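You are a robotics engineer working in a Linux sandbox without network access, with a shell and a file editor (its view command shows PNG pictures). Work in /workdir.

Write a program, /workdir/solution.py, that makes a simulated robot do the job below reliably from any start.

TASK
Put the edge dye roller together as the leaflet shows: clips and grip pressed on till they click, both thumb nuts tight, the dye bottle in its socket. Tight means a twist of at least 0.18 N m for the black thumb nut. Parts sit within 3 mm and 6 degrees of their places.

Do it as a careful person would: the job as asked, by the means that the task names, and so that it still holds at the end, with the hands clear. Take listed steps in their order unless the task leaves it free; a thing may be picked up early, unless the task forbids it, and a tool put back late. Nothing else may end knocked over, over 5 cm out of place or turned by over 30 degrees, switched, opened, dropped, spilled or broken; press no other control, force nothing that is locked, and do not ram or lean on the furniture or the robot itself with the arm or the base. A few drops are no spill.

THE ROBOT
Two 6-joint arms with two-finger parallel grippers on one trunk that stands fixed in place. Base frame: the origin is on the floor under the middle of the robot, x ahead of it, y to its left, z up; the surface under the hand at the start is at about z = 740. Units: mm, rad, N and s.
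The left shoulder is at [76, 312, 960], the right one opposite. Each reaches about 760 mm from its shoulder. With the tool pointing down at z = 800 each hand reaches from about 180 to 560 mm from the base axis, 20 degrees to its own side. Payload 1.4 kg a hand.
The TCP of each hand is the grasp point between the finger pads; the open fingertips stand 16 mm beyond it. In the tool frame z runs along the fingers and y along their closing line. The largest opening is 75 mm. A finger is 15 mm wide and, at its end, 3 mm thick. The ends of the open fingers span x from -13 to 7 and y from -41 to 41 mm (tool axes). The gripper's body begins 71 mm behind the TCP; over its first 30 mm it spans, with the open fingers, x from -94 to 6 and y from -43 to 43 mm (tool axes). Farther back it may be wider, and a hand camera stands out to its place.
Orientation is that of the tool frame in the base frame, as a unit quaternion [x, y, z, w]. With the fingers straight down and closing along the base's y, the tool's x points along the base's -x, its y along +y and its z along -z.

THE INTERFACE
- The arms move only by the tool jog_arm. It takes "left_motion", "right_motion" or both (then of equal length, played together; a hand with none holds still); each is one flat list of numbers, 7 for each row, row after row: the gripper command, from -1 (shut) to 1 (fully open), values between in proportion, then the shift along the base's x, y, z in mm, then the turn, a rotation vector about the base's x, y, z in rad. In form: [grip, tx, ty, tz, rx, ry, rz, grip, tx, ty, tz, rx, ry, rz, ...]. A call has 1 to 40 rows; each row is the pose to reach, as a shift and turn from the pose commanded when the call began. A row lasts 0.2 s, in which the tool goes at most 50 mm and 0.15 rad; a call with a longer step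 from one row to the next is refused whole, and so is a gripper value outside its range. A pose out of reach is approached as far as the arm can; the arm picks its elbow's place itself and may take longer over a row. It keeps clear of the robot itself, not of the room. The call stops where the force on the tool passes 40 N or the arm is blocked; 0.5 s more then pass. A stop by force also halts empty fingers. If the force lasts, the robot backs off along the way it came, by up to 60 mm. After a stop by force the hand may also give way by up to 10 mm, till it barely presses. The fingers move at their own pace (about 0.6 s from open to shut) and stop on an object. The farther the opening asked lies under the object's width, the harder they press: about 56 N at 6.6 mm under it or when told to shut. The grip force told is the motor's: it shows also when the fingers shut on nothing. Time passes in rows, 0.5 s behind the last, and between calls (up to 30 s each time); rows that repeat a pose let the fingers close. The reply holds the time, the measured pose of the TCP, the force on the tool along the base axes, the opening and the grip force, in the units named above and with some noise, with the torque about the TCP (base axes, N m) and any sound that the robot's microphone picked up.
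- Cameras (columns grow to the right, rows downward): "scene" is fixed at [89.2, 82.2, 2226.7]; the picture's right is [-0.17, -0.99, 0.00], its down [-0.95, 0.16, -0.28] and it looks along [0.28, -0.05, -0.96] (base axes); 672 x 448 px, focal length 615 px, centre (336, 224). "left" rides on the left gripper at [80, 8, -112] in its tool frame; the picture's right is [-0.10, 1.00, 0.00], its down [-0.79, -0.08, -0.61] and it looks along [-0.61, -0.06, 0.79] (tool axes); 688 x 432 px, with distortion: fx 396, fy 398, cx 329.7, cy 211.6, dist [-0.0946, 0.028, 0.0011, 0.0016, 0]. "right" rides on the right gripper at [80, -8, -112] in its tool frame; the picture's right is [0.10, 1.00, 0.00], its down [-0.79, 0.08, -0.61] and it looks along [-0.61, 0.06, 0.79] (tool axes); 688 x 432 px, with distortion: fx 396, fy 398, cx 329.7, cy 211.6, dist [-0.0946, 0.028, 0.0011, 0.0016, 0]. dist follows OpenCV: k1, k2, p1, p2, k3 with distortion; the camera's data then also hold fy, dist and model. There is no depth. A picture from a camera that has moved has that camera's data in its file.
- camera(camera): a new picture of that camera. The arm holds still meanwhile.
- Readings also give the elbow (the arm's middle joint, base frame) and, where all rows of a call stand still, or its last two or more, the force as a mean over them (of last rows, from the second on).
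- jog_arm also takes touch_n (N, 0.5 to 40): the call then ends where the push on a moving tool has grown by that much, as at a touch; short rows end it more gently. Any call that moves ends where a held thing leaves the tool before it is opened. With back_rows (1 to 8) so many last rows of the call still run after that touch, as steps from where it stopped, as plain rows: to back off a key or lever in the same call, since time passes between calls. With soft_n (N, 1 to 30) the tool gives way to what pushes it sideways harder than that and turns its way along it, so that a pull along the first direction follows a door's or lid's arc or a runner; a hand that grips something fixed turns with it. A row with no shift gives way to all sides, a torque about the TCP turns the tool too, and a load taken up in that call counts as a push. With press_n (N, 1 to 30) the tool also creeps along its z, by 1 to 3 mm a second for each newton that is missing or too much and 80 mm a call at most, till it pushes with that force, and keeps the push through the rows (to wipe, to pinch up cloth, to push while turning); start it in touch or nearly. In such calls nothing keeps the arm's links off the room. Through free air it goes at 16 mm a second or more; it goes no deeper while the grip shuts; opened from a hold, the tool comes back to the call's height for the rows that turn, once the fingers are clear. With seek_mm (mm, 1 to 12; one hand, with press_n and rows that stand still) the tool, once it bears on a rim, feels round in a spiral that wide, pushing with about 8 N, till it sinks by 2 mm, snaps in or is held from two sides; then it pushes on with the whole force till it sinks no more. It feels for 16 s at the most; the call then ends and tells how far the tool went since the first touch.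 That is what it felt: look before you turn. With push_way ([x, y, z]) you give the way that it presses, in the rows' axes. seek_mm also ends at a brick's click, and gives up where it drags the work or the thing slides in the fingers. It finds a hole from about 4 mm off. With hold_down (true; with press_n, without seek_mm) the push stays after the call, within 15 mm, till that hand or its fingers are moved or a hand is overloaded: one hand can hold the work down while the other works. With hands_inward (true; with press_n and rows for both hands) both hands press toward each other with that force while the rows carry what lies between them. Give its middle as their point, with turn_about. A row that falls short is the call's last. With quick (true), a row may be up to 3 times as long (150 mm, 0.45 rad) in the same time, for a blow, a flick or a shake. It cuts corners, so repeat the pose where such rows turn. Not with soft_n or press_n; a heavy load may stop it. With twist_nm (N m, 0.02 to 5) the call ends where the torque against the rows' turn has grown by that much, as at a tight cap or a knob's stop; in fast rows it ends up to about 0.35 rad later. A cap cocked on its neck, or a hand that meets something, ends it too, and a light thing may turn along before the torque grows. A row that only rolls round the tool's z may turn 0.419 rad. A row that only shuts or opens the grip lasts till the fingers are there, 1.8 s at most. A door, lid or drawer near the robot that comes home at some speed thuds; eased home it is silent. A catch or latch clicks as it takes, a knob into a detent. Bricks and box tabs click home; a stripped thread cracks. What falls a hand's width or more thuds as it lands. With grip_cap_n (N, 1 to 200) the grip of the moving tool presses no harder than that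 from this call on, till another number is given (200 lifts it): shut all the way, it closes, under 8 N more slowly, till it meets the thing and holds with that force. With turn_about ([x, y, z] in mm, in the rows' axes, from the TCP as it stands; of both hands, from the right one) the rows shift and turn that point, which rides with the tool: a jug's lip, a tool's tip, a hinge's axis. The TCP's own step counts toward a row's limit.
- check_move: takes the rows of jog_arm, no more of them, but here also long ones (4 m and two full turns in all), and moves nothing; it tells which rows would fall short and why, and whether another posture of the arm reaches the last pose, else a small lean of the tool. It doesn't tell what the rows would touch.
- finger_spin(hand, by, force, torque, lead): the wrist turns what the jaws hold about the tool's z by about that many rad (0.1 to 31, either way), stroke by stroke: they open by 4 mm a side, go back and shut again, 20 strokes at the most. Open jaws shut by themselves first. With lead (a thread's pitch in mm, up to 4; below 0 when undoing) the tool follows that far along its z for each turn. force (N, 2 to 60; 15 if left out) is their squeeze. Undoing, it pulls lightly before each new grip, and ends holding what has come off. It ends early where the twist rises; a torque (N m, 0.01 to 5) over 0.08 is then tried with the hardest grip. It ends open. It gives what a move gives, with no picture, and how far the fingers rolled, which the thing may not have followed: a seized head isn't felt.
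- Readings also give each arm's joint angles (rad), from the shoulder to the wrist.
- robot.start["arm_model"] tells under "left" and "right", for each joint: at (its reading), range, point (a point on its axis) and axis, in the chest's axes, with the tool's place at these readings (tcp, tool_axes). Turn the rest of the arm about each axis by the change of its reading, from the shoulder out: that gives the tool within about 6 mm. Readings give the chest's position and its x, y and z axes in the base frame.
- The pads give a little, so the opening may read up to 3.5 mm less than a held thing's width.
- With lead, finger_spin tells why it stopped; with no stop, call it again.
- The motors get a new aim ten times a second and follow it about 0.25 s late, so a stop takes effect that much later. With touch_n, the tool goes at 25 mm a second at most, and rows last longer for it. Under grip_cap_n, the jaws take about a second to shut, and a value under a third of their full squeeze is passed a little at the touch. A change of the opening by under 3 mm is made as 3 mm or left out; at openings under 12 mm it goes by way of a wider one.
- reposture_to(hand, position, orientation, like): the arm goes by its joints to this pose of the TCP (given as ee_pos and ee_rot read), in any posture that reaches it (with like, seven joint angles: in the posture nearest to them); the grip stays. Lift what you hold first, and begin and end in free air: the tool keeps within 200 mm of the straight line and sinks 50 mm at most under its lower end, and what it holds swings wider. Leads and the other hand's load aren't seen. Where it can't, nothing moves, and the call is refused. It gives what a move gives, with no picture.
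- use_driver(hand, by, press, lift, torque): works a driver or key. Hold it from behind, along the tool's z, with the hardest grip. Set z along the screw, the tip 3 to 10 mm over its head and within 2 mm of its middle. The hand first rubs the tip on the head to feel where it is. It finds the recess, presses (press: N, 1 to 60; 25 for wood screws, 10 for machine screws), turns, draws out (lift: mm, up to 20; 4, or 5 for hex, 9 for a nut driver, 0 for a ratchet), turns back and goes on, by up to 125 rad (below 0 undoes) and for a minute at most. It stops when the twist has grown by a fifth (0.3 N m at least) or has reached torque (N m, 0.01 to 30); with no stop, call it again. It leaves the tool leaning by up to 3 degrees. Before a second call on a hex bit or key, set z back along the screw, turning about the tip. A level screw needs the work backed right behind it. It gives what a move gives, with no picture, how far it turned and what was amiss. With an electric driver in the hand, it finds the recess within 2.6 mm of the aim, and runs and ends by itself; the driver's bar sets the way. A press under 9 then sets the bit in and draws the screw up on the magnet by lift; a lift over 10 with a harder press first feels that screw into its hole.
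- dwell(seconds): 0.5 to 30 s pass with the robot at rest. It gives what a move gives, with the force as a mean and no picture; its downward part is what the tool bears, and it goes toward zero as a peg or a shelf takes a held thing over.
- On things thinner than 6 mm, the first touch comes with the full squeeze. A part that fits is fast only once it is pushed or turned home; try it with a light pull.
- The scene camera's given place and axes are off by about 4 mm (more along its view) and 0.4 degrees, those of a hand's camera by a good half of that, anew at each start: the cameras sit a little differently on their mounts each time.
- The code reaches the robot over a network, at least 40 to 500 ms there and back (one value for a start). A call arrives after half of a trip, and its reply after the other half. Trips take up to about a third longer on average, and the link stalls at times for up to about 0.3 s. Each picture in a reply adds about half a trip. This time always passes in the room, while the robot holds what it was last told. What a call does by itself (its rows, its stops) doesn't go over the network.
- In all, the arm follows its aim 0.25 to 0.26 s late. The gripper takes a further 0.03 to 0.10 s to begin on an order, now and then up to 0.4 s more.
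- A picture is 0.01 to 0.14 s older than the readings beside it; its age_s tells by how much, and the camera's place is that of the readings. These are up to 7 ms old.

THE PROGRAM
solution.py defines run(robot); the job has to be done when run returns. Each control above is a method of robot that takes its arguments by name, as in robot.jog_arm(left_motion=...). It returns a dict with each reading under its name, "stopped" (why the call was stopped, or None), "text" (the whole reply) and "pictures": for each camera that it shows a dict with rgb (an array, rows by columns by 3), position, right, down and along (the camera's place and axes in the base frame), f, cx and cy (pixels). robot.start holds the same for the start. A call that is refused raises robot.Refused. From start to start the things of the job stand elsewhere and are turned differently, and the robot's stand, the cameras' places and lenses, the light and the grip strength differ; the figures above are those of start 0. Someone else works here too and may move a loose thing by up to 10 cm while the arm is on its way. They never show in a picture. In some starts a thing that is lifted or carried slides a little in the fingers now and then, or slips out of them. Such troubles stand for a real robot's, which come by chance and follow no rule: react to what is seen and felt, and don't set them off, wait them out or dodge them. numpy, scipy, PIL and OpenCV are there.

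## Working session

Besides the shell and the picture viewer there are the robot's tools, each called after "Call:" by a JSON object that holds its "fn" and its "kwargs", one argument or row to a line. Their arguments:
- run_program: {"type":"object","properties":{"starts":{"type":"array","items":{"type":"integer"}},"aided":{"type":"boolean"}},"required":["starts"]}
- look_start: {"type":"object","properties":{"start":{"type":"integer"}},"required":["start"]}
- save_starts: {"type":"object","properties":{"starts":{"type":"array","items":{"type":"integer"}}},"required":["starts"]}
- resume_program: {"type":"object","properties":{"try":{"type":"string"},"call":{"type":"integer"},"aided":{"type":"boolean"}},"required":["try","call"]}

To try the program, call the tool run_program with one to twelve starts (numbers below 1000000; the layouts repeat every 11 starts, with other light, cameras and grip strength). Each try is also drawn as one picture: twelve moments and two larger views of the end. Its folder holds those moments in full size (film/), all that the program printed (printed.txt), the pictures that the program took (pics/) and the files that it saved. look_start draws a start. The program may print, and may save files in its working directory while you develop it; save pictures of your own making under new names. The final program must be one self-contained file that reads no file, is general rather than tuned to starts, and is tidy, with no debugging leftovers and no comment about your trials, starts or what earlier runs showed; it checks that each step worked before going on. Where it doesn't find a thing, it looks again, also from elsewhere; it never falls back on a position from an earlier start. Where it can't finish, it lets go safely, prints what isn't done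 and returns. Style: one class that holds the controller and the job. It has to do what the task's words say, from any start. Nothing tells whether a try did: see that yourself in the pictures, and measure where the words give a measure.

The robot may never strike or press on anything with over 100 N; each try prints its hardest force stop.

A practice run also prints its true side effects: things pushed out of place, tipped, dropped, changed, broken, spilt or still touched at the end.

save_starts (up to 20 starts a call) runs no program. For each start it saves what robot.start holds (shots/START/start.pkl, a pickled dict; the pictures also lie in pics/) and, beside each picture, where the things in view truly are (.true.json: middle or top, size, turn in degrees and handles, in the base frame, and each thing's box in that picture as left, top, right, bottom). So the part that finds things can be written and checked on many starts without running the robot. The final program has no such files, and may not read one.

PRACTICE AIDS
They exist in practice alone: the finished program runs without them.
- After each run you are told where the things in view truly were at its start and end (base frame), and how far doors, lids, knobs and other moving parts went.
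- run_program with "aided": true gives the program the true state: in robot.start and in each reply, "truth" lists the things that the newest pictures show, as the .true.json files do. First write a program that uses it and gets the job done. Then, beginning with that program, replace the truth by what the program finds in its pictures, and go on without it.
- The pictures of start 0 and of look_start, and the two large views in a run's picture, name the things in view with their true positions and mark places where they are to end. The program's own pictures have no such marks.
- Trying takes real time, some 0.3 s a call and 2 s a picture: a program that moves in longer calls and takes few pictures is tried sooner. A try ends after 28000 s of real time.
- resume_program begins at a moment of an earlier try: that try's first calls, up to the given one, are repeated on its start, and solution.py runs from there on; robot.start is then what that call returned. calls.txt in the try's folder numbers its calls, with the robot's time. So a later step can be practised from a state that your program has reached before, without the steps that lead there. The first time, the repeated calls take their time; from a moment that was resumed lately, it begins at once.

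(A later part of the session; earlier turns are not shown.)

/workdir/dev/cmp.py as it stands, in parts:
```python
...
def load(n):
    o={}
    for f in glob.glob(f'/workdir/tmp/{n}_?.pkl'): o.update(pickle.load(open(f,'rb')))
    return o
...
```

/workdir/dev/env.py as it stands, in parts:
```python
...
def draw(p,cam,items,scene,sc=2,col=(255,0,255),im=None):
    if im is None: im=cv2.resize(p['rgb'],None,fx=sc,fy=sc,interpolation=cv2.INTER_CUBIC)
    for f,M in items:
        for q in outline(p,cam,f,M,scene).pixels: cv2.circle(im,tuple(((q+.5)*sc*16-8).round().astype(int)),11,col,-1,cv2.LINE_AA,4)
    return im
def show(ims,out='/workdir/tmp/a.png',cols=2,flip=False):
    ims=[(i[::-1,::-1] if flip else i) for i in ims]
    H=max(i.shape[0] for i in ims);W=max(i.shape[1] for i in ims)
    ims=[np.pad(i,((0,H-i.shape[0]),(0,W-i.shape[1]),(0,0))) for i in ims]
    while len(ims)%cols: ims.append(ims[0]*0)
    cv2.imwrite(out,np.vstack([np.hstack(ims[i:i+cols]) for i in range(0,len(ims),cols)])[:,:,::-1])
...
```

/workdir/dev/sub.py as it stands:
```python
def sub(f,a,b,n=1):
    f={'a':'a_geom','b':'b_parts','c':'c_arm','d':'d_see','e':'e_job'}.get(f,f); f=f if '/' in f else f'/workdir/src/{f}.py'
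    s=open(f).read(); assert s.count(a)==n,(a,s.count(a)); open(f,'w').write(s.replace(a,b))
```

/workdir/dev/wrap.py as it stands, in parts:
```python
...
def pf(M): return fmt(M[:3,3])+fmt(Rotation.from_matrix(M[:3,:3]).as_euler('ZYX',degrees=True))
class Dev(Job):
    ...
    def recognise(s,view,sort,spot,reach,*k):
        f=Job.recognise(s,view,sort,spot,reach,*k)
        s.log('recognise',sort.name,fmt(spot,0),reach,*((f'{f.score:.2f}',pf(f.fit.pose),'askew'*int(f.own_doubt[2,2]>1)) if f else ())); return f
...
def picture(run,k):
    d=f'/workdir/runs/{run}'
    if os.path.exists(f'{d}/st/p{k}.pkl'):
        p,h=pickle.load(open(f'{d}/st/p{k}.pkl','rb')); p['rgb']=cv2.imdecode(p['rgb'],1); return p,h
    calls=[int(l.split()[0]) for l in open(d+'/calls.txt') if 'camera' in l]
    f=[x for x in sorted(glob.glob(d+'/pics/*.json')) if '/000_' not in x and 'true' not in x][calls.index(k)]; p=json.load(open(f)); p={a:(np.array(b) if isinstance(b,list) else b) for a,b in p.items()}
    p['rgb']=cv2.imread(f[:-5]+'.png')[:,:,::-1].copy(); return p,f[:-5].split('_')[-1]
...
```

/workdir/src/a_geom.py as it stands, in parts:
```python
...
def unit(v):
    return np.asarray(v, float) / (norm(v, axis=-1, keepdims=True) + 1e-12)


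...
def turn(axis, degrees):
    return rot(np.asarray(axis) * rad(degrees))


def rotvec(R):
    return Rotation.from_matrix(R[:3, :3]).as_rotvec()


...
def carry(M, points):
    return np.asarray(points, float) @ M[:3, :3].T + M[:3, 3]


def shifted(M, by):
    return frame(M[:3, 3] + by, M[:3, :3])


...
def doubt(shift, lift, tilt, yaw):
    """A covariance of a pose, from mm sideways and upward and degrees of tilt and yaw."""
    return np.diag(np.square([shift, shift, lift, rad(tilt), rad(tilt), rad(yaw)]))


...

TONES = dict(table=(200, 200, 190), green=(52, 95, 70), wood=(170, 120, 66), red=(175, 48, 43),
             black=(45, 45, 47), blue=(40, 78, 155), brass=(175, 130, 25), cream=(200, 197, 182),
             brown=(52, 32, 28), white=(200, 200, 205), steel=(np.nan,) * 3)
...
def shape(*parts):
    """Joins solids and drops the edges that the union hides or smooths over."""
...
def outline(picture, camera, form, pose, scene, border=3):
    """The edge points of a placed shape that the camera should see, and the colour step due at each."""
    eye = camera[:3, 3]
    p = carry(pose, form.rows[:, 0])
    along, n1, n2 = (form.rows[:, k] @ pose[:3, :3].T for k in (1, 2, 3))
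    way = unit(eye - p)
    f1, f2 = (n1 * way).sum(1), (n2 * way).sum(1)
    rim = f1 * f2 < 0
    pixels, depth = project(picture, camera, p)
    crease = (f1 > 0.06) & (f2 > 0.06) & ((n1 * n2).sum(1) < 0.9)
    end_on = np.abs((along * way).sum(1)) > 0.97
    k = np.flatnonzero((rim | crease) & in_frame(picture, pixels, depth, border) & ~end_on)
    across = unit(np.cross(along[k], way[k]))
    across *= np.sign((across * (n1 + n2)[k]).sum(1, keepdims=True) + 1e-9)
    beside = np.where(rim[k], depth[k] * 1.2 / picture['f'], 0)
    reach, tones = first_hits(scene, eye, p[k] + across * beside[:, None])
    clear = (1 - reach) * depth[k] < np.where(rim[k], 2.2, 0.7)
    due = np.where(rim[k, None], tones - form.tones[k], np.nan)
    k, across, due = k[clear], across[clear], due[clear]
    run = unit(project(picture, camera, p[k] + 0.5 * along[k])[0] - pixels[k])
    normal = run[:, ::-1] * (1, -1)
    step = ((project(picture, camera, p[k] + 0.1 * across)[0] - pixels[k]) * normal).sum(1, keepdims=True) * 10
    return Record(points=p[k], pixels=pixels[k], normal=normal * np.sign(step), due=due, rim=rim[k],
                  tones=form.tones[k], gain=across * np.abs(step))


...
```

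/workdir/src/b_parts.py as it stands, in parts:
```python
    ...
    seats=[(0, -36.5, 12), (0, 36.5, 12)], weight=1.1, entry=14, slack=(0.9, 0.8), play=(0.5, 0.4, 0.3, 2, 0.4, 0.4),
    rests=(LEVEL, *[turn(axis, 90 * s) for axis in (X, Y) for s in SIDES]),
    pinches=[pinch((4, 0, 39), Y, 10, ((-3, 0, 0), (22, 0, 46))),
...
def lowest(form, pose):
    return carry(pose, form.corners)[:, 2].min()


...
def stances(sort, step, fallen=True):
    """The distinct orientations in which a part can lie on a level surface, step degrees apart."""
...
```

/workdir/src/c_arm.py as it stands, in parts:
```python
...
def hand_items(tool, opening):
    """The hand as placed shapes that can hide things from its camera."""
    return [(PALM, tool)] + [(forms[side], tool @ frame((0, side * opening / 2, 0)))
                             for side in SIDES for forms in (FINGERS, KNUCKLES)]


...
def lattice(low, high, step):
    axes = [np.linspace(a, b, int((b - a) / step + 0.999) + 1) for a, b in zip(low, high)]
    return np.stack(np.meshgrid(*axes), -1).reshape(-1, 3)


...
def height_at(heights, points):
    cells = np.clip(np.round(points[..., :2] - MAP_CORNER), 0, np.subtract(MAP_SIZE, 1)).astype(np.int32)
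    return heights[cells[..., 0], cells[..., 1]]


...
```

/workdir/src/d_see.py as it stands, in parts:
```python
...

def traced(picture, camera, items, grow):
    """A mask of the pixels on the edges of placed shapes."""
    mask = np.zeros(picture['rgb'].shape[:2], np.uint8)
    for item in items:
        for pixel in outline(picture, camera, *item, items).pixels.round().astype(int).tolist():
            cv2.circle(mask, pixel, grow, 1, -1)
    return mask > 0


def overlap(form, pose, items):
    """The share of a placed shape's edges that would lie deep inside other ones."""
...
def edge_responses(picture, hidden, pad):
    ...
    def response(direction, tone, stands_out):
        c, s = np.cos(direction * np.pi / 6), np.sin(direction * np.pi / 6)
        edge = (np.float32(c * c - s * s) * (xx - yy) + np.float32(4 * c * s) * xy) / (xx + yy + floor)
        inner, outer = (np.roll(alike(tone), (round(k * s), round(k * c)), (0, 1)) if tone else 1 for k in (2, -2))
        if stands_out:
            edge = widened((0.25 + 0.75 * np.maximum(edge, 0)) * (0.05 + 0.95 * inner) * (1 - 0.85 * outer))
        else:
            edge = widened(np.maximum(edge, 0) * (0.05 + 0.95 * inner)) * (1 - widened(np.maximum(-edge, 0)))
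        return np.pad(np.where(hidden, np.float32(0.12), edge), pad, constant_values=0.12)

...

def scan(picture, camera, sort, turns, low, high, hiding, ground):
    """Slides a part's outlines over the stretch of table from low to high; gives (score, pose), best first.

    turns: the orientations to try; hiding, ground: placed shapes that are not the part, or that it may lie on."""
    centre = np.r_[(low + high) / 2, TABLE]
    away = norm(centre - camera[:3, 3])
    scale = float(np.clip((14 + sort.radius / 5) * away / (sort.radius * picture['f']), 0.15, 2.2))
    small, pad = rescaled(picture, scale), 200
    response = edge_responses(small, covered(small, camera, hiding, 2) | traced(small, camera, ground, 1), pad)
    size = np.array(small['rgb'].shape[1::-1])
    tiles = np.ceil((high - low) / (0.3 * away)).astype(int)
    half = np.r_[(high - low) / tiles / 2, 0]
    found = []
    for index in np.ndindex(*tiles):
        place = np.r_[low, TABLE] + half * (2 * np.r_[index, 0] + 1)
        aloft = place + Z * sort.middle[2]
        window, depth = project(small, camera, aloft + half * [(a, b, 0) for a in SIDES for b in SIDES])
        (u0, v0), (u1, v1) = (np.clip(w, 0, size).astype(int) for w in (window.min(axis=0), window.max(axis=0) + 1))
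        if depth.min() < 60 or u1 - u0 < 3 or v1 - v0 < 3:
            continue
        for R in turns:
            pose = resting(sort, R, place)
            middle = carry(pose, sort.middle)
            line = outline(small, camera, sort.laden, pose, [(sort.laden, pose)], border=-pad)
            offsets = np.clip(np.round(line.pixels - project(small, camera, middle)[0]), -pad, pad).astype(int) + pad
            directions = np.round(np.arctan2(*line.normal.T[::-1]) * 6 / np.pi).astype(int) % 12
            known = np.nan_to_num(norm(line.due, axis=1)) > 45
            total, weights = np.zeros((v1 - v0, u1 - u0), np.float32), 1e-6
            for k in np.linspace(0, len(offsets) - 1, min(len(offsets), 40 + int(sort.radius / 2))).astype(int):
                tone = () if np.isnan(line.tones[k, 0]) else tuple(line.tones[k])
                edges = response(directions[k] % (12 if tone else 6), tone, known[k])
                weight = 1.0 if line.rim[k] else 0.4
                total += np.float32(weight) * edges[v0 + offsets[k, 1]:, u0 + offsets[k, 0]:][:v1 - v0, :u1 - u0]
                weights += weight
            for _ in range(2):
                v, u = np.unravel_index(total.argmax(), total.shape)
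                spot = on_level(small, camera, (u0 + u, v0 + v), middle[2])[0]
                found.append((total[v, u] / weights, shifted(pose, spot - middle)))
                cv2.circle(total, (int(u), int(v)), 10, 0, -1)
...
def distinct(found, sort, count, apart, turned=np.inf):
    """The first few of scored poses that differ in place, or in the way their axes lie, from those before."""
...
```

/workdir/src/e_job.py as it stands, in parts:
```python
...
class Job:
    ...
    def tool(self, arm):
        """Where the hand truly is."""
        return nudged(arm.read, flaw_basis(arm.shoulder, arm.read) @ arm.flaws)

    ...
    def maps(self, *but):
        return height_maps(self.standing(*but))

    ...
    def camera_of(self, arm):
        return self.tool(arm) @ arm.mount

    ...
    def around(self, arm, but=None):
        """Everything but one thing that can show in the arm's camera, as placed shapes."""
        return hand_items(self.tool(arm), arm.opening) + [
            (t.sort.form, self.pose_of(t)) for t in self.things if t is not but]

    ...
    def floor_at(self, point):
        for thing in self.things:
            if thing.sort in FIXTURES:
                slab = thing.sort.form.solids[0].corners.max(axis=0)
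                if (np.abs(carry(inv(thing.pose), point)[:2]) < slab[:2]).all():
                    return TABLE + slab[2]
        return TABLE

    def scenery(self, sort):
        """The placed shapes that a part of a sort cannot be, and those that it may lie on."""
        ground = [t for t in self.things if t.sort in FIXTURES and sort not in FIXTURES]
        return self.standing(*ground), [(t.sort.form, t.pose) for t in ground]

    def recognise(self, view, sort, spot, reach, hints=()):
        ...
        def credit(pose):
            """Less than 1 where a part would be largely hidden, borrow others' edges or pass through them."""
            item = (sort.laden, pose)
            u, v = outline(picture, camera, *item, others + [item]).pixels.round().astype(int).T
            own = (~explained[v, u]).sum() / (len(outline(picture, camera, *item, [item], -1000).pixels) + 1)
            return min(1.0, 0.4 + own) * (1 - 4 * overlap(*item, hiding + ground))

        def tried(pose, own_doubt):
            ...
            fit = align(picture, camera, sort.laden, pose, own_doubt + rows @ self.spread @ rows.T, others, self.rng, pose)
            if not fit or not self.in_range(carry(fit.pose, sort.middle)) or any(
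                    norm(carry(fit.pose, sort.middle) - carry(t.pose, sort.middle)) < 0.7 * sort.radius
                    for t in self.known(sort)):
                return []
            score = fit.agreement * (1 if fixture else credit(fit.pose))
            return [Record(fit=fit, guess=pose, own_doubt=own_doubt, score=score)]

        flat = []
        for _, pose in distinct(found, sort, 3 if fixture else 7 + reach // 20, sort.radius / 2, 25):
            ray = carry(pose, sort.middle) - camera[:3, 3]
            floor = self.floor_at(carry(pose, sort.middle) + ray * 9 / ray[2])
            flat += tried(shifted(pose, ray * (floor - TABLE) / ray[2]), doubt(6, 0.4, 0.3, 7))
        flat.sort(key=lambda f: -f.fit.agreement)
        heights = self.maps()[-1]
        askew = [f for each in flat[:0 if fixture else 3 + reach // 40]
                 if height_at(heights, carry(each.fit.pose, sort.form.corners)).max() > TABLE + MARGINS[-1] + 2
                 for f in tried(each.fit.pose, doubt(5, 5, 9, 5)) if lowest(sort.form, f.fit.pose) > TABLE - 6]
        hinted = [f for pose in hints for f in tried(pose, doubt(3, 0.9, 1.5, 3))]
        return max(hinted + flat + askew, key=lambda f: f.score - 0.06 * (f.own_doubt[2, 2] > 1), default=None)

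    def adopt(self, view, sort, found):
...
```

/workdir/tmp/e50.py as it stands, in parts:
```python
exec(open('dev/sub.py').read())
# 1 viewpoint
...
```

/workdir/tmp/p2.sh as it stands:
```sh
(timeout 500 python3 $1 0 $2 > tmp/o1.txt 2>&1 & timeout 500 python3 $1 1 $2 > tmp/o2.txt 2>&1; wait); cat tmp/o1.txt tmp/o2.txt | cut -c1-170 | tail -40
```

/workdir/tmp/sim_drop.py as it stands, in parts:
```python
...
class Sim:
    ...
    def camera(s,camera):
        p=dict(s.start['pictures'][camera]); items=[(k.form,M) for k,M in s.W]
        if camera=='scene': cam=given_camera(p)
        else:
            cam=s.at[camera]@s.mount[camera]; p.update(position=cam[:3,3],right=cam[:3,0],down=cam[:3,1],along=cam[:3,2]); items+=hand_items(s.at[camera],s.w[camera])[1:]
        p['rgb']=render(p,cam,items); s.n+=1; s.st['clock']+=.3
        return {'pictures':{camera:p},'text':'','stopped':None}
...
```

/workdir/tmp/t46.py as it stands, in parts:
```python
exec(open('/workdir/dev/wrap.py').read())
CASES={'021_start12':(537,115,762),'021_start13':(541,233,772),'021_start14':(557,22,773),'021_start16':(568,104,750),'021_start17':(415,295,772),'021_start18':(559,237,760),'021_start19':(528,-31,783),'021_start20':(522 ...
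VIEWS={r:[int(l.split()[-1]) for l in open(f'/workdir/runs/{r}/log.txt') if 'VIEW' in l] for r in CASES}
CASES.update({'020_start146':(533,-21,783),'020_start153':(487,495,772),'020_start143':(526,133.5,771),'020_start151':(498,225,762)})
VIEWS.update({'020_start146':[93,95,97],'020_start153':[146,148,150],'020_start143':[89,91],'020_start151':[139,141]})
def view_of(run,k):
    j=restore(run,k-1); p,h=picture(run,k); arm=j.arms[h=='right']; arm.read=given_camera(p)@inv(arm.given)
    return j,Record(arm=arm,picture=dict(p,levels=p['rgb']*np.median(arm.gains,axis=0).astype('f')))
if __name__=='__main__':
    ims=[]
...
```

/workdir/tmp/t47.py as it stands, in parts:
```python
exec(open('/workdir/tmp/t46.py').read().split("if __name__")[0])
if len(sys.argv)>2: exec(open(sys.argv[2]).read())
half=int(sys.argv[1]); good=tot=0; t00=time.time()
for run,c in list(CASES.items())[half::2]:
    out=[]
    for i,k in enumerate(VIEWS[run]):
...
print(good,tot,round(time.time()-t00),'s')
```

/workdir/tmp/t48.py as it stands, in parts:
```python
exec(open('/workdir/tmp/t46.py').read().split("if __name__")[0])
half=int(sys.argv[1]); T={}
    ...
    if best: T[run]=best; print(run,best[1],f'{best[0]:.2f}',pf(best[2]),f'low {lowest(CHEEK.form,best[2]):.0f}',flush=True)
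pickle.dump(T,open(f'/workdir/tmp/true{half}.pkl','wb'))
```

```bash
cd /workdir; cat > tmp/t49.py <<'E'
exec(open('/workdir/tmp/t46.py').read().split("if __name__")[0])
CHEEK.rests=(LEVEL,turn(X,90),turn(X,-90)); CHEEK.falls=tuple(turn(X,a) for a in (-120,-60,-30,30,60,120))
if len(sys.argv)>2: exec(open(sys.argv[2]).read())
half=int(sys.argv[1]); T=pickle.load(open(f'/workdir/tmp/true{half}.pkl','rb')); ims=[]
for run,(ag,k,true) in T.items():
    c=carry(true,CHEEK.middle); j,v=view_of(run,k); j.things=[t for t in j.things if not (t.sort is CHEEK and norm(carry(t.pose,CHEEK.middle)-c)<12)]
    cam=j.camera_of(v.arm); hiding,ground=j.scenery(CHEEK); t0=time.time()
    found=scan(v.picture,cam,CHEEK,stances(CHEEK,15),c[:2]-60,c[:2]+60,hand_items(j.tool(v.arm),v.arm.opening)+hiding,ground); t1=time.time()-t0
    D=distinct(found,CHEEK,150,CHEEK.radius/2,25); ray=unit(c-cam[:3,3])
    near=[(i,s) for i,(s,p) in enumerate(D) if norm(np.cross(carry(p,CHEEK.middle)-c,ray))<14 and np.degrees(norm(rotvec(p[:3,:3]@true[:3,:3].T)))<35]
    print(run[9:],k,f'best {D[0][0]:.2f} 10th {D[9][0]:.2f}',[(i,round(float(s),2)) for i,s in near[:3]],len(found),f'{t1:.1f}s',flush=True)
    im=draw(v.picture,cam,[(CHEEK.form,true)],[(CHEEK.form,true)],1,(0,255,0))
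    for (s,p),col in zip(D,((255,0,255),(255,0,0),(0,0,255))): im=draw(v.picture,cam,[(CHEEK.form,p)],[(CHEEK.form,p)],1,col,im)
    cv2.putText(im,run[9:],(3,24),0,.8,(255,0,255),2); ims.append(im)
show(ims,f'/workdir/tmp/b{half}.png',cols=3)
E
bash tmp/p2.sh tmp/t49.py
```

```text
12 88 best 0.75 10th 0.53 [(8, 0.54), (13, 0.5)] 1728 1.2s
14 114 best 0.60 10th 0.48 [] 1728 1.1s
17 112 best 0.71 10th 0.49 [(15, 0.48)] 1728 1.1s
19 166 best 0.52 10th 0.42 [] 1728 1.1s
21 95 best 0.49 10th 0.45 [] 1728 1.1s
23 117 best 0.48 10th 0.46 [(2, 0.48), (71, 0.38), (86, 0.38)] 1728 1.1s
146 93 best 0.52 10th 0.44 [] 1728 1.1s
143 89 best 0.59 10th 0.53 [(0, 0.59), (35, 0.48)] 1728 1.1s
13 116 best 0.60 10th 0.53 [(79, 0.44), (106, 0.43), (123, 0.42)] 1728 1.2s
16 83 best 0.56 10th 0.48 [(0, 0.56), (4, 0.5)] 1728 1.1s
18 86 best 0.72 10th 0.54 [(2, 0.59), (3, 0.59), (20, 0.49)] 1728 1.1s
20 87 best 0.56 10th 0.46 [(14, 0.45), (57, 0.37), (149, 0.33)] 1728 1.1s
22 132 best 0.54 10th 0.47 [(2, 0.52), (4, 0.5), (104, 0.41)] 1728 1.1s
27 88 best 0.62 10th 0.54 [(14, 0.53), (19, 0.52)] 1728 1.1s
153 146 best 0.55 10th 0.46 [(54, 0.42), (90, 0.41)] 1728 1.1s
151 139 best 0.58 10th 0.48 [(0, 0.58), (4, 0.52)] 1728 1.1s
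```

View /workdir/tmp/b0.png

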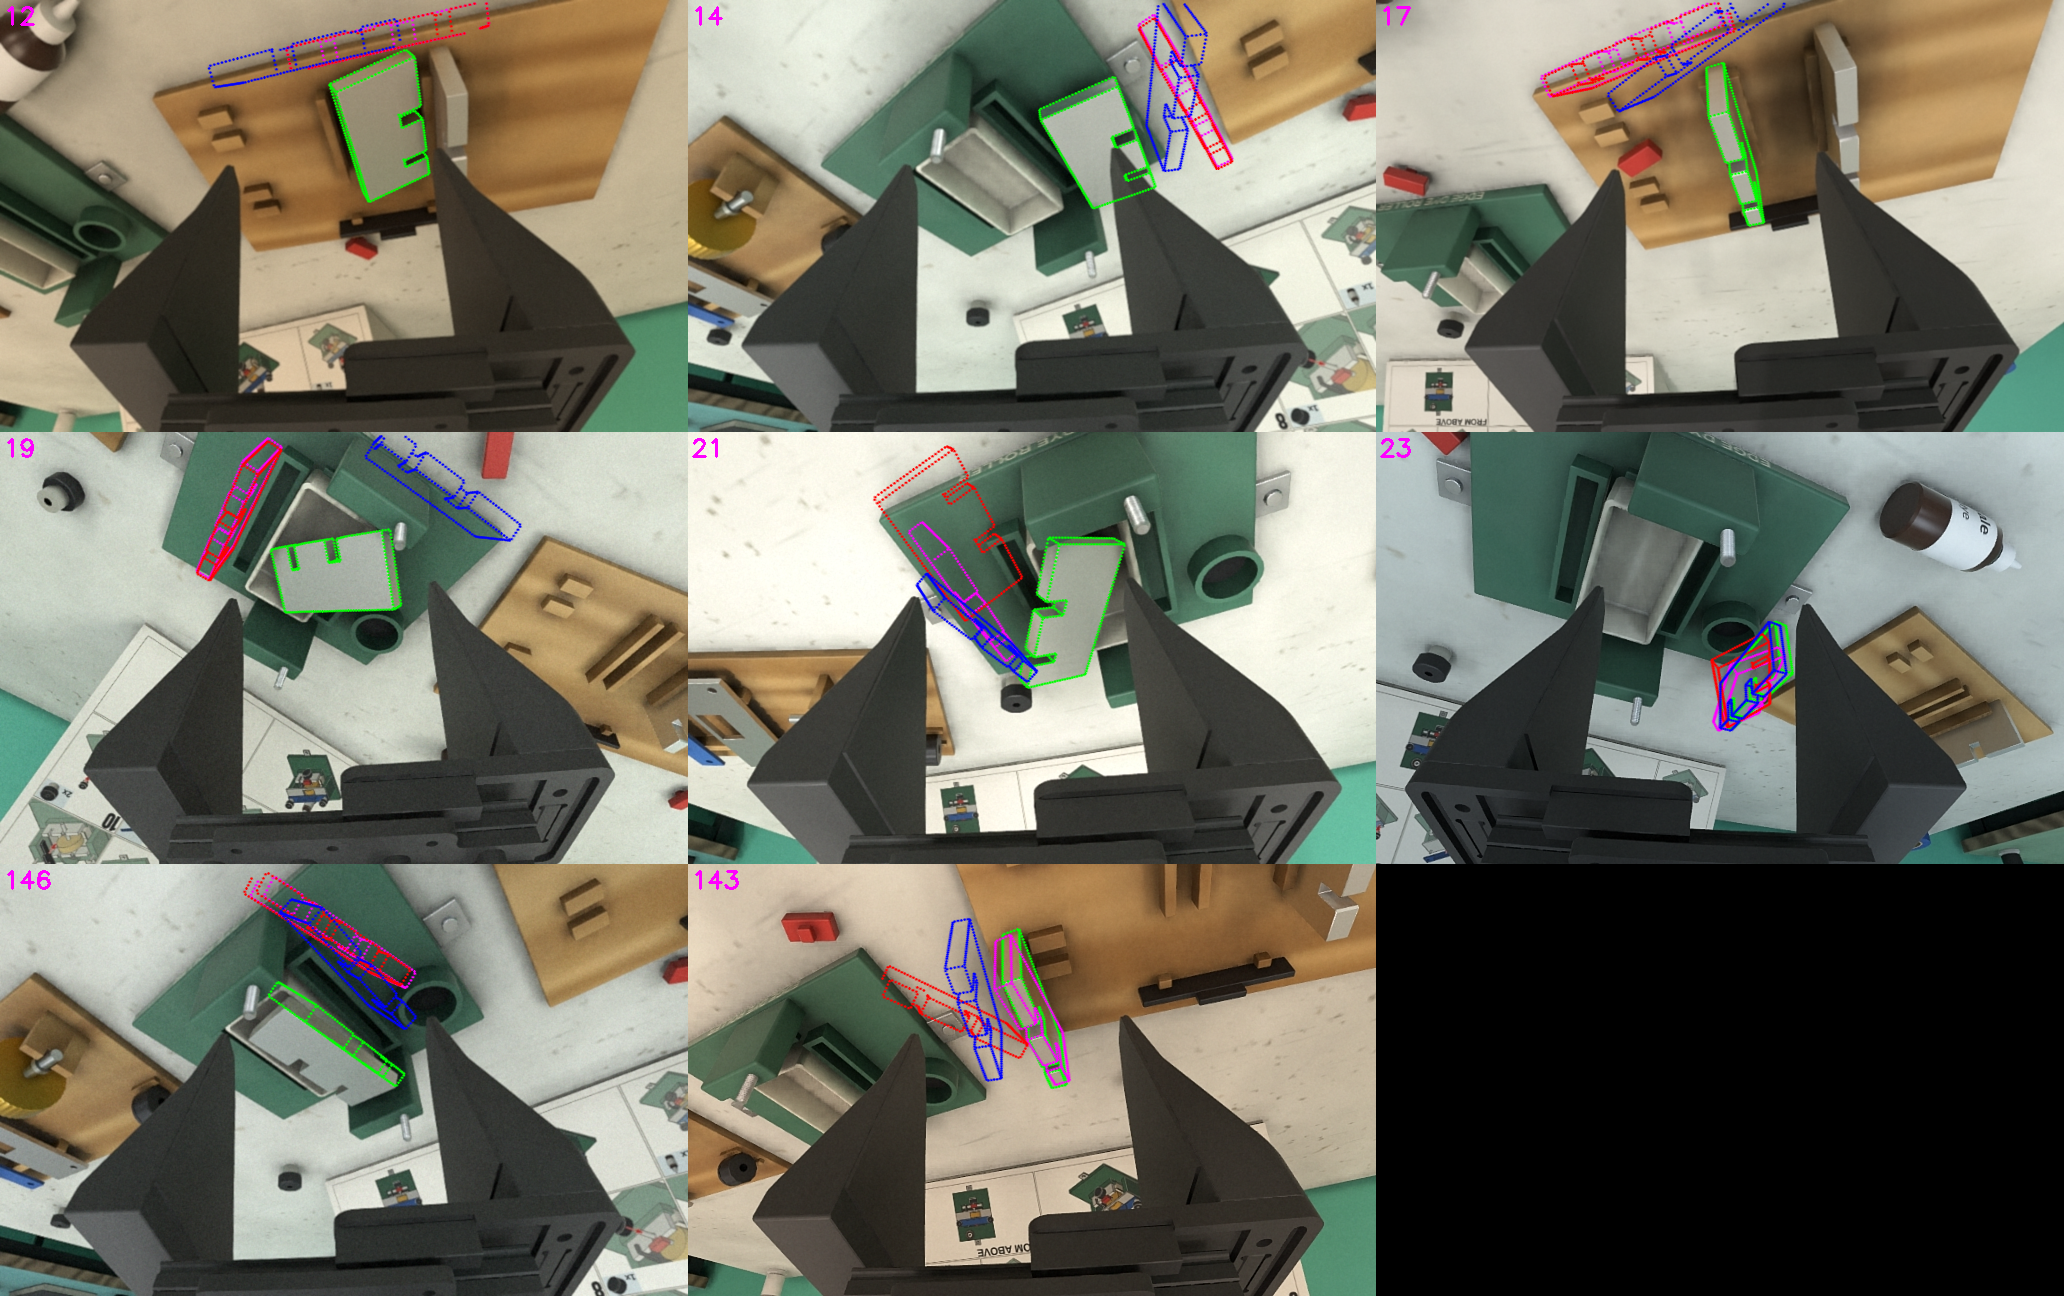

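```bash
cd /workdir; sed -n 100,104p src/a_geom.py; python3 - <<'E'
exec(open('dev/sub.py').read())
sub('a',"""    return Record(points=p[k], pixels=pixels[k], normal=normal * np.sign(step), due=due, rim=rim[k],
                  tones=form.tones[k], gain=across * np.abs(step))""","""    skyward = np.where(f1 > f2, 2 * f1 * n1[:, 2], 2 * f2 * n2[:, 2]) - way[:, 2] > 0.1
    return Record(points=p[k], pixels=pixels[k], normal=normal * np.sign(step), due=due, rim=rim[k],
                  tones=form.tones[k], gain=across * np.abs(step), skyward=skyward[k])""")
sub('d',"""                tone = () if np.isnan(line.tones[k, 0]) else tuple(line.tones[k])
""","""                tone = tuple(line.tones[k]) if line.tones[k, 0] >= 0 else TONES['ceiling'] * int(line.skyward[k])
""")
sub('a',"TONES = dict(table=(200, 200, 190),","TONES = dict(table=(200, 200, 190), ceiling=(170, 170, 165),\n            ")
sub('d',"def scan(picture, camera, sort, turns, low, high, hiding, ground):","def scan(picture, camera, sort, turns, low, high, hiding, ground, level=TABLE):")
sub('d',"centre = np.r_[(low + high) / 2, TABLE]","centre = np.r_[(low + high) / 2, level]")
sub('d',"place = np.r_[low, TABLE] + half","place = np.r_[low, level] + half")
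s=open('tmp/t49.py').read()
s=s.replace("+hiding,ground); t1","+hiding,ground,LEVELF(j,c)); t1").replace("if len(sys.argv)>2","LEVELF=lambda j,c: TABLE\nif len(sys.argv)>2")
open('tmp/t49.py','w').write(s)
open('tmp/pc.py','w').write("LEVELF=lambda j,c: height_at(j.maps()[0],c+lattice((-40,-40,0),(40,40,0),8)).mean()\n")
E
bash tmp/p2.sh tmp/t49.py; echo; bash tmp/p2.sh tmp/t49.py tmp/pc.py
```

```text
TONES = dict(table=(200, 200, 190), green=(52, 95, 70), wood=(170, 120, 66), red=(175, 48, 43),
             black=(45, 45, 47), blue=(40, 78, 155), brass=(175, 130, 25), cream=(200, 197, 182),
             brown=(52, 32, 28), white=(200, 200, 205), steel=(np.nan,) * 3)


12 88 best 0.56 10th 0.48 [(3, 0.54), (8, 0.48)] 1728 1.1s
14 114 best 0.60 10th 0.46 [] 1728 1.1s
17 112 best 0.65 10th 0.44 [(5, 0.48), (30, 0.4), (115, 0.35)] 1728 1.1s
19 166 best 0.46 10th 0.39 [] 1728 1.1s
21 95 best 0.45 10th 0.41 [] 1728 1.1s
23 117 best 0.48 10th 0.45 [(2, 0.48), (55, 0.38), (66, 0.38)] 1728 1.2s
146 93 best 0.46 10th 0.41 [] 1728 1.2s
143 89 best 0.59 10th 0.53 [(0, 0.59), (28, 0.47)] 1728 1.2s
13 116 best 0.56 10th 0.46 [(10, 0.46), (30, 0.42), (58, 0.37)] 1728 1.1s
16 83 best 0.55 10th 0.46 [(0, 0.55), (3, 0.5)] 1728 1.1s
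18 86 best 0.62 10th 0.52 [(1, 0.59), (3, 0.58), (15, 0.49)] 1728 1.1s
20 87 best 0.49 10th 0.42 [(10, 0.42), (20, 0.37), (85, 0.32)] 1728 1.1s
22 132 best 0.54 10th 0.43 [(2, 0.52), (4, 0.49), (62, 0.37)] 1728 1.1s
27 88 best 0.61 10th 0.52 [(9, 0.52), (12, 0.51)] 1728 1.1s
153 146 best 0.46 10th 0.43 [(24, 0.39), (32, 0.39)] 1728 1.2s
151 139 best 0.58 10th 0.46 [(0, 0.58), (1, 0.52)] 1728 1.2s

12 88 best 0.55 10th 0.45 [(13, 0.44), (14, 0.44)] 1728 1.2s
14 114 best 0.55 10th 0.46 [(120, 0.34), (144, 0.33)] 1728 1.2s
17 112 best 0.63 10th 0.44 [(19, 0.41), (31, 0.39), (81, 0.35)] 1728 1.2s
19 166 best 0.43 10th 0.39 [] 1728 1.2s
21 95 best 0.52 10th 0.41 [(106, 0.3)] 1728 1.2s
23 117 best 0.50 10th 0.44 [(4, 0.46), (50, 0.39), (84, 0.37)] 1728 1.2s
146 93 best 0.44 10th 0.40 [] 1728 1.2s
143 89 best 0.56 10th 0.51 [(2, 0.54)] 1728 1.2s
13 116 best 0.50 10th 0.46 [(13, 0.44), (20, 0.43), (74, 0.36)] 1728 1.2s
16 83 best 0.55 10th 0.46 [(0, 0.55), (3, 0.51), (114, 0.36)] 1728 1.2s
18 86 best 0.61 10th 0.51 [(0, 0.61), (2, 0.59), (17, 0.48)] 1728 1.2s
20 87 best 0.50 10th 0.38 [(6, 0.41), (25, 0.36), (46, 0.33)] 1728 1.2s
22 132 best 0.53 10th 0.44 [(2, 0.48), (3, 0.48), (49, 0.38)] 1728 1.2s
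27 88 best 0.59 10th 0.52 [(7, 0.54), (11, 0.52), (24, 0.45)] 1728 1.2s
153 146 best 0.44 10th 0.41 [(25, 0.38), (27, 0.38), (41, 0.37)] 1728 1.2s
151 139 best 0.49 10th 0.45 [(0, 0.49), (1, 0.47)] 1728 1.2s
```

```bash
cd /workdir; python3 - <<'E'
exec(open('dev/sub.py').read())
sub('d','''    """A mask of the pixels on the edges of placed shapes."""
    mask = np.zeros(picture['rgb'].shape[:2], np.uint8)
    for item in items:
        for pixel in outline(picture, camera, *item, items).pixels.round().astype(int).tolist():
            cv2.circle(mask, pixel, grow, 1, -1)
    return mask > 0
''','''    """Masks of the pixels on the edges of placed shapes, one for each of six directions."""
    masks = np.zeros((6, *picture['rgb'].shape[:2]), np.uint8)
    for item in items:
        line = outline(picture, camera, *item, items)
        for pixel, direction in zip(line.pixels.round().astype(int).tolist(), np.floor(bearing(line)).astype(int)):
            for k in (direction, direction + 1):
                cv2.circle(masks[k % 6], pixel, grow, 1, -1)
    return masks > 0
''')
sub('d','''def traced(''','''def bearing(line):
    """The direction across an outline at each of its points, in twelfths of a turn."""
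    return np.arctan2(*line.normal.T[::-1]) * 6 / np.pi


def traced(''')
sub('d',"np.round(np.arctan2(*line.normal.T[::-1]) * 6 / np.pi).astype(int) % 12","bearing(line).round().astype(int) % 12")
sub('d',"np.where(hidden, np.float32(0.12), edge)","np.where(hidden[direction % 6], np.float32(0.12), edge)")
sub('e',"""            u, v = outline(picture, camera, *item, others + [item]).pixels.round().astype(int).T
            own = (~explained[v, u]).sum() / (len(outline(picture, camera, *item, [item], -1000).pixels) + 1)
""","""            line, whole = outline(picture, camera, *item, others + [item]), outline(picture, camera, *item, [item], -1000)
            u, v = line.pixels.round().astype(int).T
            own = (~explained[bearing(line).round().astype(int) % 6, v, u]).sum() / (len(whole.pixels) + 1)
""")
sub('e',"ground = [t for t in self.things if t.sort in FIXTURES and sort not in FIXTURES]","ground = [t for t in self.things if (t.sort in FIXTURES or t.seat is not None) and sort not in FIXTURES]")
E
bash tmp/p2.sh tmp/t49.py; echo; bash tmp/p2.sh tmp/t49.py tmp/pc.py
```

```text
12 88 best 0.55 10th 0.48 [(2, 0.54), (9, 0.48)] 1728 1.3s
14 114 best 0.60 10th 0.49 [(124, 0.38)] 1728 1.2s
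17 112 best 0.64 10th 0.45 [(3, 0.5), (40, 0.4), (120, 0.35)] 1728 1.1s
19 166 best 0.57 10th 0.48 [(0, 0.57), (3, 0.55)] 1728 1.3s
21 95 best 0.47 10th 0.44 [(3, 0.46), (23, 0.41)] 1728 1.2s
23 117 best 0.51 10th 0.47 [(0, 0.51), (43, 0.4), (70, 0.38)] 1728 1.2s
146 93 best 0.64 10th 0.52 [(2, 0.62)] 1728 1.1s
143 89 best 0.59 10th 0.53 [(0, 0.59), (26, 0.47)] 1728 1.1s
13 116 best 0.57 10th 0.47 [(14, 0.46), (32, 0.42), (62, 0.37)] 1728 1.2s
16 83 best 0.55 10th 0.46 [(0, 0.55), (1, 0.54), (114, 0.37)] 1728 1.2s
18 86 best 0.62 10th 0.53 [(1, 0.61), (2, 0.59), (12, 0.51)] 1728 1.2s
20 87 best 0.50 10th 0.42 [(13, 0.42), (18, 0.39), (46, 0.35)] 1728 1.2s
22 132 best 0.56 10th 0.44 [(2, 0.52), (4, 0.5), (68, 0.37)] 1728 1.1s
27 88 best 0.61 10th 0.53 [(8, 0.53), (14, 0.51), (125, 0.36)] 1728 1.2s
153 146 best 0.47 10th 0.43 [(22, 0.4), (33, 0.39), (133, 0.33)] 1728 1.1s
151 139 best 0.61 10th 0.47 [(0, 0.61), (1, 0.54), (70, 0.38)] 1728 1.1s

12 88 best 0.54 10th 0.46 [(10, 0.45), (16, 0.44)] 1728 1.2s
14 114 best 0.55 10th 0.50 [] 1728 1.2s
17 112 best 0.61 10th 0.43 [(22, 0.41), (36, 0.39), (95, 0.35)] 1728 1.1s
19 166 best 0.57 10th 0.47 [(0, 0.57), (1, 0.54)] 1728 1.2s
21 95 best 0.51 10th 0.42 [(3, 0.45), (85, 0.36)] 1728 1.2s
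23 117 best 0.50 10th 0.46 [(1, 0.49), (32, 0.42), (93, 0.37)] 1728 1.2s
146 93 best 0.58 10th 0.49 [(1, 0.57), (51, 0.41)] 1728 1.2s
143 89 best 0.57 10th 0.53 [(4, 0.54), (20, 0.48)] 1728 1.1s
13 116 best 0.50 10th 0.46 [(15, 0.44), (29, 0.4), (69, 0.36)] 1728 1.2s
16 83 best 0.56 10th 0.47 [(0, 0.56), (1, 0.55), (96, 0.37)] 1728 1.2s
18 86 best 0.62 10th 0.52 [(0, 0.62), (2, 0.59), (17, 0.49)] 1728 1.2s
20 87 best 0.50 10th 0.39 [(7, 0.4), (23, 0.36), (33, 0.34)] 1728 1.2s
22 132 best 0.54 10th 0.44 [(2, 0.49), (3, 0.48), (35, 0.4)] 1728 1.2s
27 88 best 0.58 10th 0.52 [(5, 0.54), (9, 0.52), (21, 0.45)] 1728 1.2s
153 146 best 0.46 10th 0.42 [(14, 0.41), (20, 0.4), (39, 0.37)] 1728 1.2s
151 139 best 0.53 10th 0.45 [(0, 0.53), (2, 0.49)] 1728 1.1s
```

```bash
cd /workdir; python3 - <<'E'
exec(open('dev/sub.py').read())
sub('d',"ground, level=TABLE):","ground):")
sub('d',"centre = np.r_[(low + high) / 2, level]","centre = np.r_[(low + high) / 2, TABLE]")
sub('d',"place = np.r_[low, level] + half","place = np.r_[low, TABLE] + half")
sub('b',"rests=(LEVEL, *[turn(axis, 90 * s) for axis in (X, Y) for s in SIDES]),","rests=(LEVEL, turn(X, 90), turn(X, -90)), falls=tuple(turn(X, tilt * s) for tilt in (30, 60, 120) for s in SIDES),")
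sub('e',"""        flat = []
        for _, pose in distinct(found, sort, 3 if fixture else 7 + reach // 20, sort.radius / 2, 25):
            ray = carry(pose, sort.middle) - camera[:3, 3]
            floor = self.floor_at(carry(pose, sort.middle) + ray * 9 / ray[2])
            flat += tried(shifted(pose, ray * (floor - TABLE) / ray[2]), doubt(6, 0.4, 0.3, 7))
        flat.sort(key=lambda f: -f.fit.agreement)
        heights = self.maps()[-1]
        askew = [f for each in flat[:0 if fixture else 3 + reach // 40]
                 if height_at(heights, carry(each.fit.pose, sort.form.corners)).max() > TABLE + MARGINS[-1] + 2
                 for f in tried(each.fit.pose, doubt(5, 5, 9, 5)) if lowest(sort.form, f.fit.pose) > TABLE - 6]
        hinted = [f for pose in hints for f in tried(pose, doubt(3, 0.9, 1.5, 3))]
        return max(hinted + flat + askew, key=lambda f: f.score - 0.06 * (f.own_doubt[2, 2] > 1), default=None)
""","""        fallen, heights = sort.name in self.hints, self.maps()[-1]
        flat, askew = [], []
        for _, pose in distinct(found, sort, 3 if fixture else 7 + reach // 20 + 16 * fallen, sort.radius / 2, 25):
            ray = carry(pose, sort.middle) - camera[:3, 3]
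            floor = self.floor_at(carry(pose, sort.middle) + ray * 9 / ray[2])
            flat += tried(shifted(pose, ray * (floor - TABLE) / ray[2]), doubt(6, 0.4, 0.3, 7))
            for lift in range(0, 70, 5) if fallen else ():
                propped = shifted(pose, ray * lift / ray[2])
                if overlap(sort.form, propped, ground) < 0.03:
                    askew += tried(propped, doubt(6, 8, 12, 7)) if lift else []
                    break
        flat.sort(key=lambda f: -f.fit.agreement)
        for each in (flat[:3 + reach // 40] + sorted(askew, key=lambda f: -f.fit.agreement)[:4]) * (not fixture):
            if height_at(heights, carry(each.fit.pose, sort.form.corners)).max() > TABLE + MARGINS[-1] + 2:
                askew += tried(each.fit.pose, doubt(5, 5, 9, 5))
        askew = [f for f in askew if lowest(sort.form, f.fit.pose) > TABLE - 6]
        hinted = [f for pose in hints for f in tried(pose, doubt(3, 0.9, 1.5, 3))]
        return max(hinted + flat + askew, key=lambda f: f.score - 0.06 * (f.own_doubt[2, 2] > 1), default=None)
""")
E
bash tmp/p2.sh tmp/t47.py
```

```text
12   moved  26 | 0.76 d  1 t109* | 0.81 d  3 t109* | 0.59 d 70 t 21 
14   moved  43 | 0.53 d 72 t 92  | 0.65 d  3 t 88* | 0.69 d  2 t 90*
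17   moved   8 | 0.71 d  3 t  0* | 0.74 d  3 t  1* | 0.70 d  3 t  1*
19   moved  21 | 0.78 d  4 t113* | 0.85 d  1 t113* | 0.79 d  4 t113*
21   moved  18 | 0.76 d  1 t 66* | 0.73 d  2 t 65* | 0.75 d  4 t 66*
23   moved 108 | 0.65 d  3 t  0* | 0.36 d 59 t121  | 0.50 d122 t  4 
146  moved   8 | 0.76 d 22 t103  | 0.74 d 23 t103  | 0.77 d 24 t103 
143  moved   2 | 0.76 d  2 t  0* | 0.69 d  1 t  0*
16 23 120 s
13   moved 128 | 0.82 d 17 t  3  | 0.71 d  2 t  0* | 0.36 d 37 t 60 
16   moved 124 | 0.69 d  6 t 77* | 0.32 d 60 t 30  | 0.66 d 72 t 22 
18   moved 144 | 0.64 d  3 t 91* | 0.72 d  2 t 91* | 0.47 d 56 t107 
20   moved 157 | 0.85 d  3 t109* | 0.82 d  1 t109* | 0.57 d 98 t 44 
22   moved  67 | 0.63 d  2 t  0* | 0.43 d107 t132  | 0.75 d  3 t  0*
27   moved 117 | 0.54 d  2 t  0* | 0.74 d  3 t  0* | 0.42 d 76 t120 
153  moved  22 | 0.73 d  5 t  0* | 0.52 d 87 t 29  | 0.77 d  2 t  1*
151  moved  32 | 0.82 d  5 t113* | 0.82 d  5 t113*
14 23 113 s
```

```bash
cd /workdir; cat > tmp/t50.py <<'E'
exec(open('/workdir/tmp/t46.py').read().split("if __name__")[0])
half=int(sys.argv[1]); ims=[]
L=[('021_start12',2),('021_start14',0),('021_start23',2),('020_start146',1),('021_start16',2),('021_start20',2),('020_start153',1),('021_start13',0)]
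for run,i in L[half::2]:
    k=VIEWS[run][i]; c=CASES[run]
    j,v=view_of(run,k); j.things=[t for t in j.things if not (t.sort is CHEEK and norm(carry(t.pose,CHEEK.middle)-c)<12)]
    hints=j.hints['cheek']; spot=carry(hints[-1],CHEEK.middle); moved=norm((spot-c)[:2]); spot=spot if moved<45 else c+(spot-c)*30/moved; f=j.recognise(v,CHEEK,spot,50,hints)
    cam=j.camera_of(v.arm); it=(CHEEK.form,f.fit.pose); im=draw(v.picture,cam,[it],j.around(v.arm)+[it],1.3)
    cv2.putText(im,f'{run[9:]} {f.score:.2f}',(3,24),0,.8,(255,0,255),2); ims.append(im); print(run,pf(f.fit.pose),f.own_doubt[2,2],carry(f.fit.pose,CHEEK.middle),lowest(CHEEK.form,f.fit.pose))
show(ims,f'/workdir/tmp/b{half}.png',cols=2)
E
bash tmp/p2.sh tmp/t50.py; python3 -c "
import cv2,numpy as np
cv2.imwrite('/workdir/tmp/a.png',cv2.resize(np.vstack([cv2.imread(f'/workdir/tmp/b{h}.png') for h in (0,1)]),None,fx=.8,fy=.8,interpolation=cv2.INTER_AREA))"
```

```text
021_start12 (481.0 92.0 755.7)(76.7 -4.4 -20.2) 25.0 [472.92  92.19 777.27] 750.5361199894563
021_start23 (460.9 -158.3 762.7)(-0.2 3.1 -2.6) 64.0 [ 462.12 -157.23  785.64] 760.0674146481736
021_start16 (515.6 58.3 751.1)(-175.2 10.7 19.4) 64.0 [510.93  65.6  772.41] 741.0924252584156
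020_start153 (410.4 497.1 756.1)(-91.7 -11.3 26.5) 25.0 [400.23 501.44 776.29] 745.1311297259176
021_start14 (531.0 -21.9 781.5)(179.5 -0.2 -91.9) 64.0 [530.76 -44.91 780.76] 774.8609346408992
020_start146 (536.7 -20.4 790.9)(11.5 -8.6 103.3) 64.0 [541.95 -42.22 785.7 ] 768.9526415539373
021_start20 (610.2 276.7 753.8)(93.0 -3.4 -44.1) 25.0 [594.23 274.88 770.33] 747.7281062287783
021_start13 (556.7 229.5 756.7)(18.7 -2.4 -1.5) 25.0 [555.62 229.8  779.62] 754.6162926823298
```

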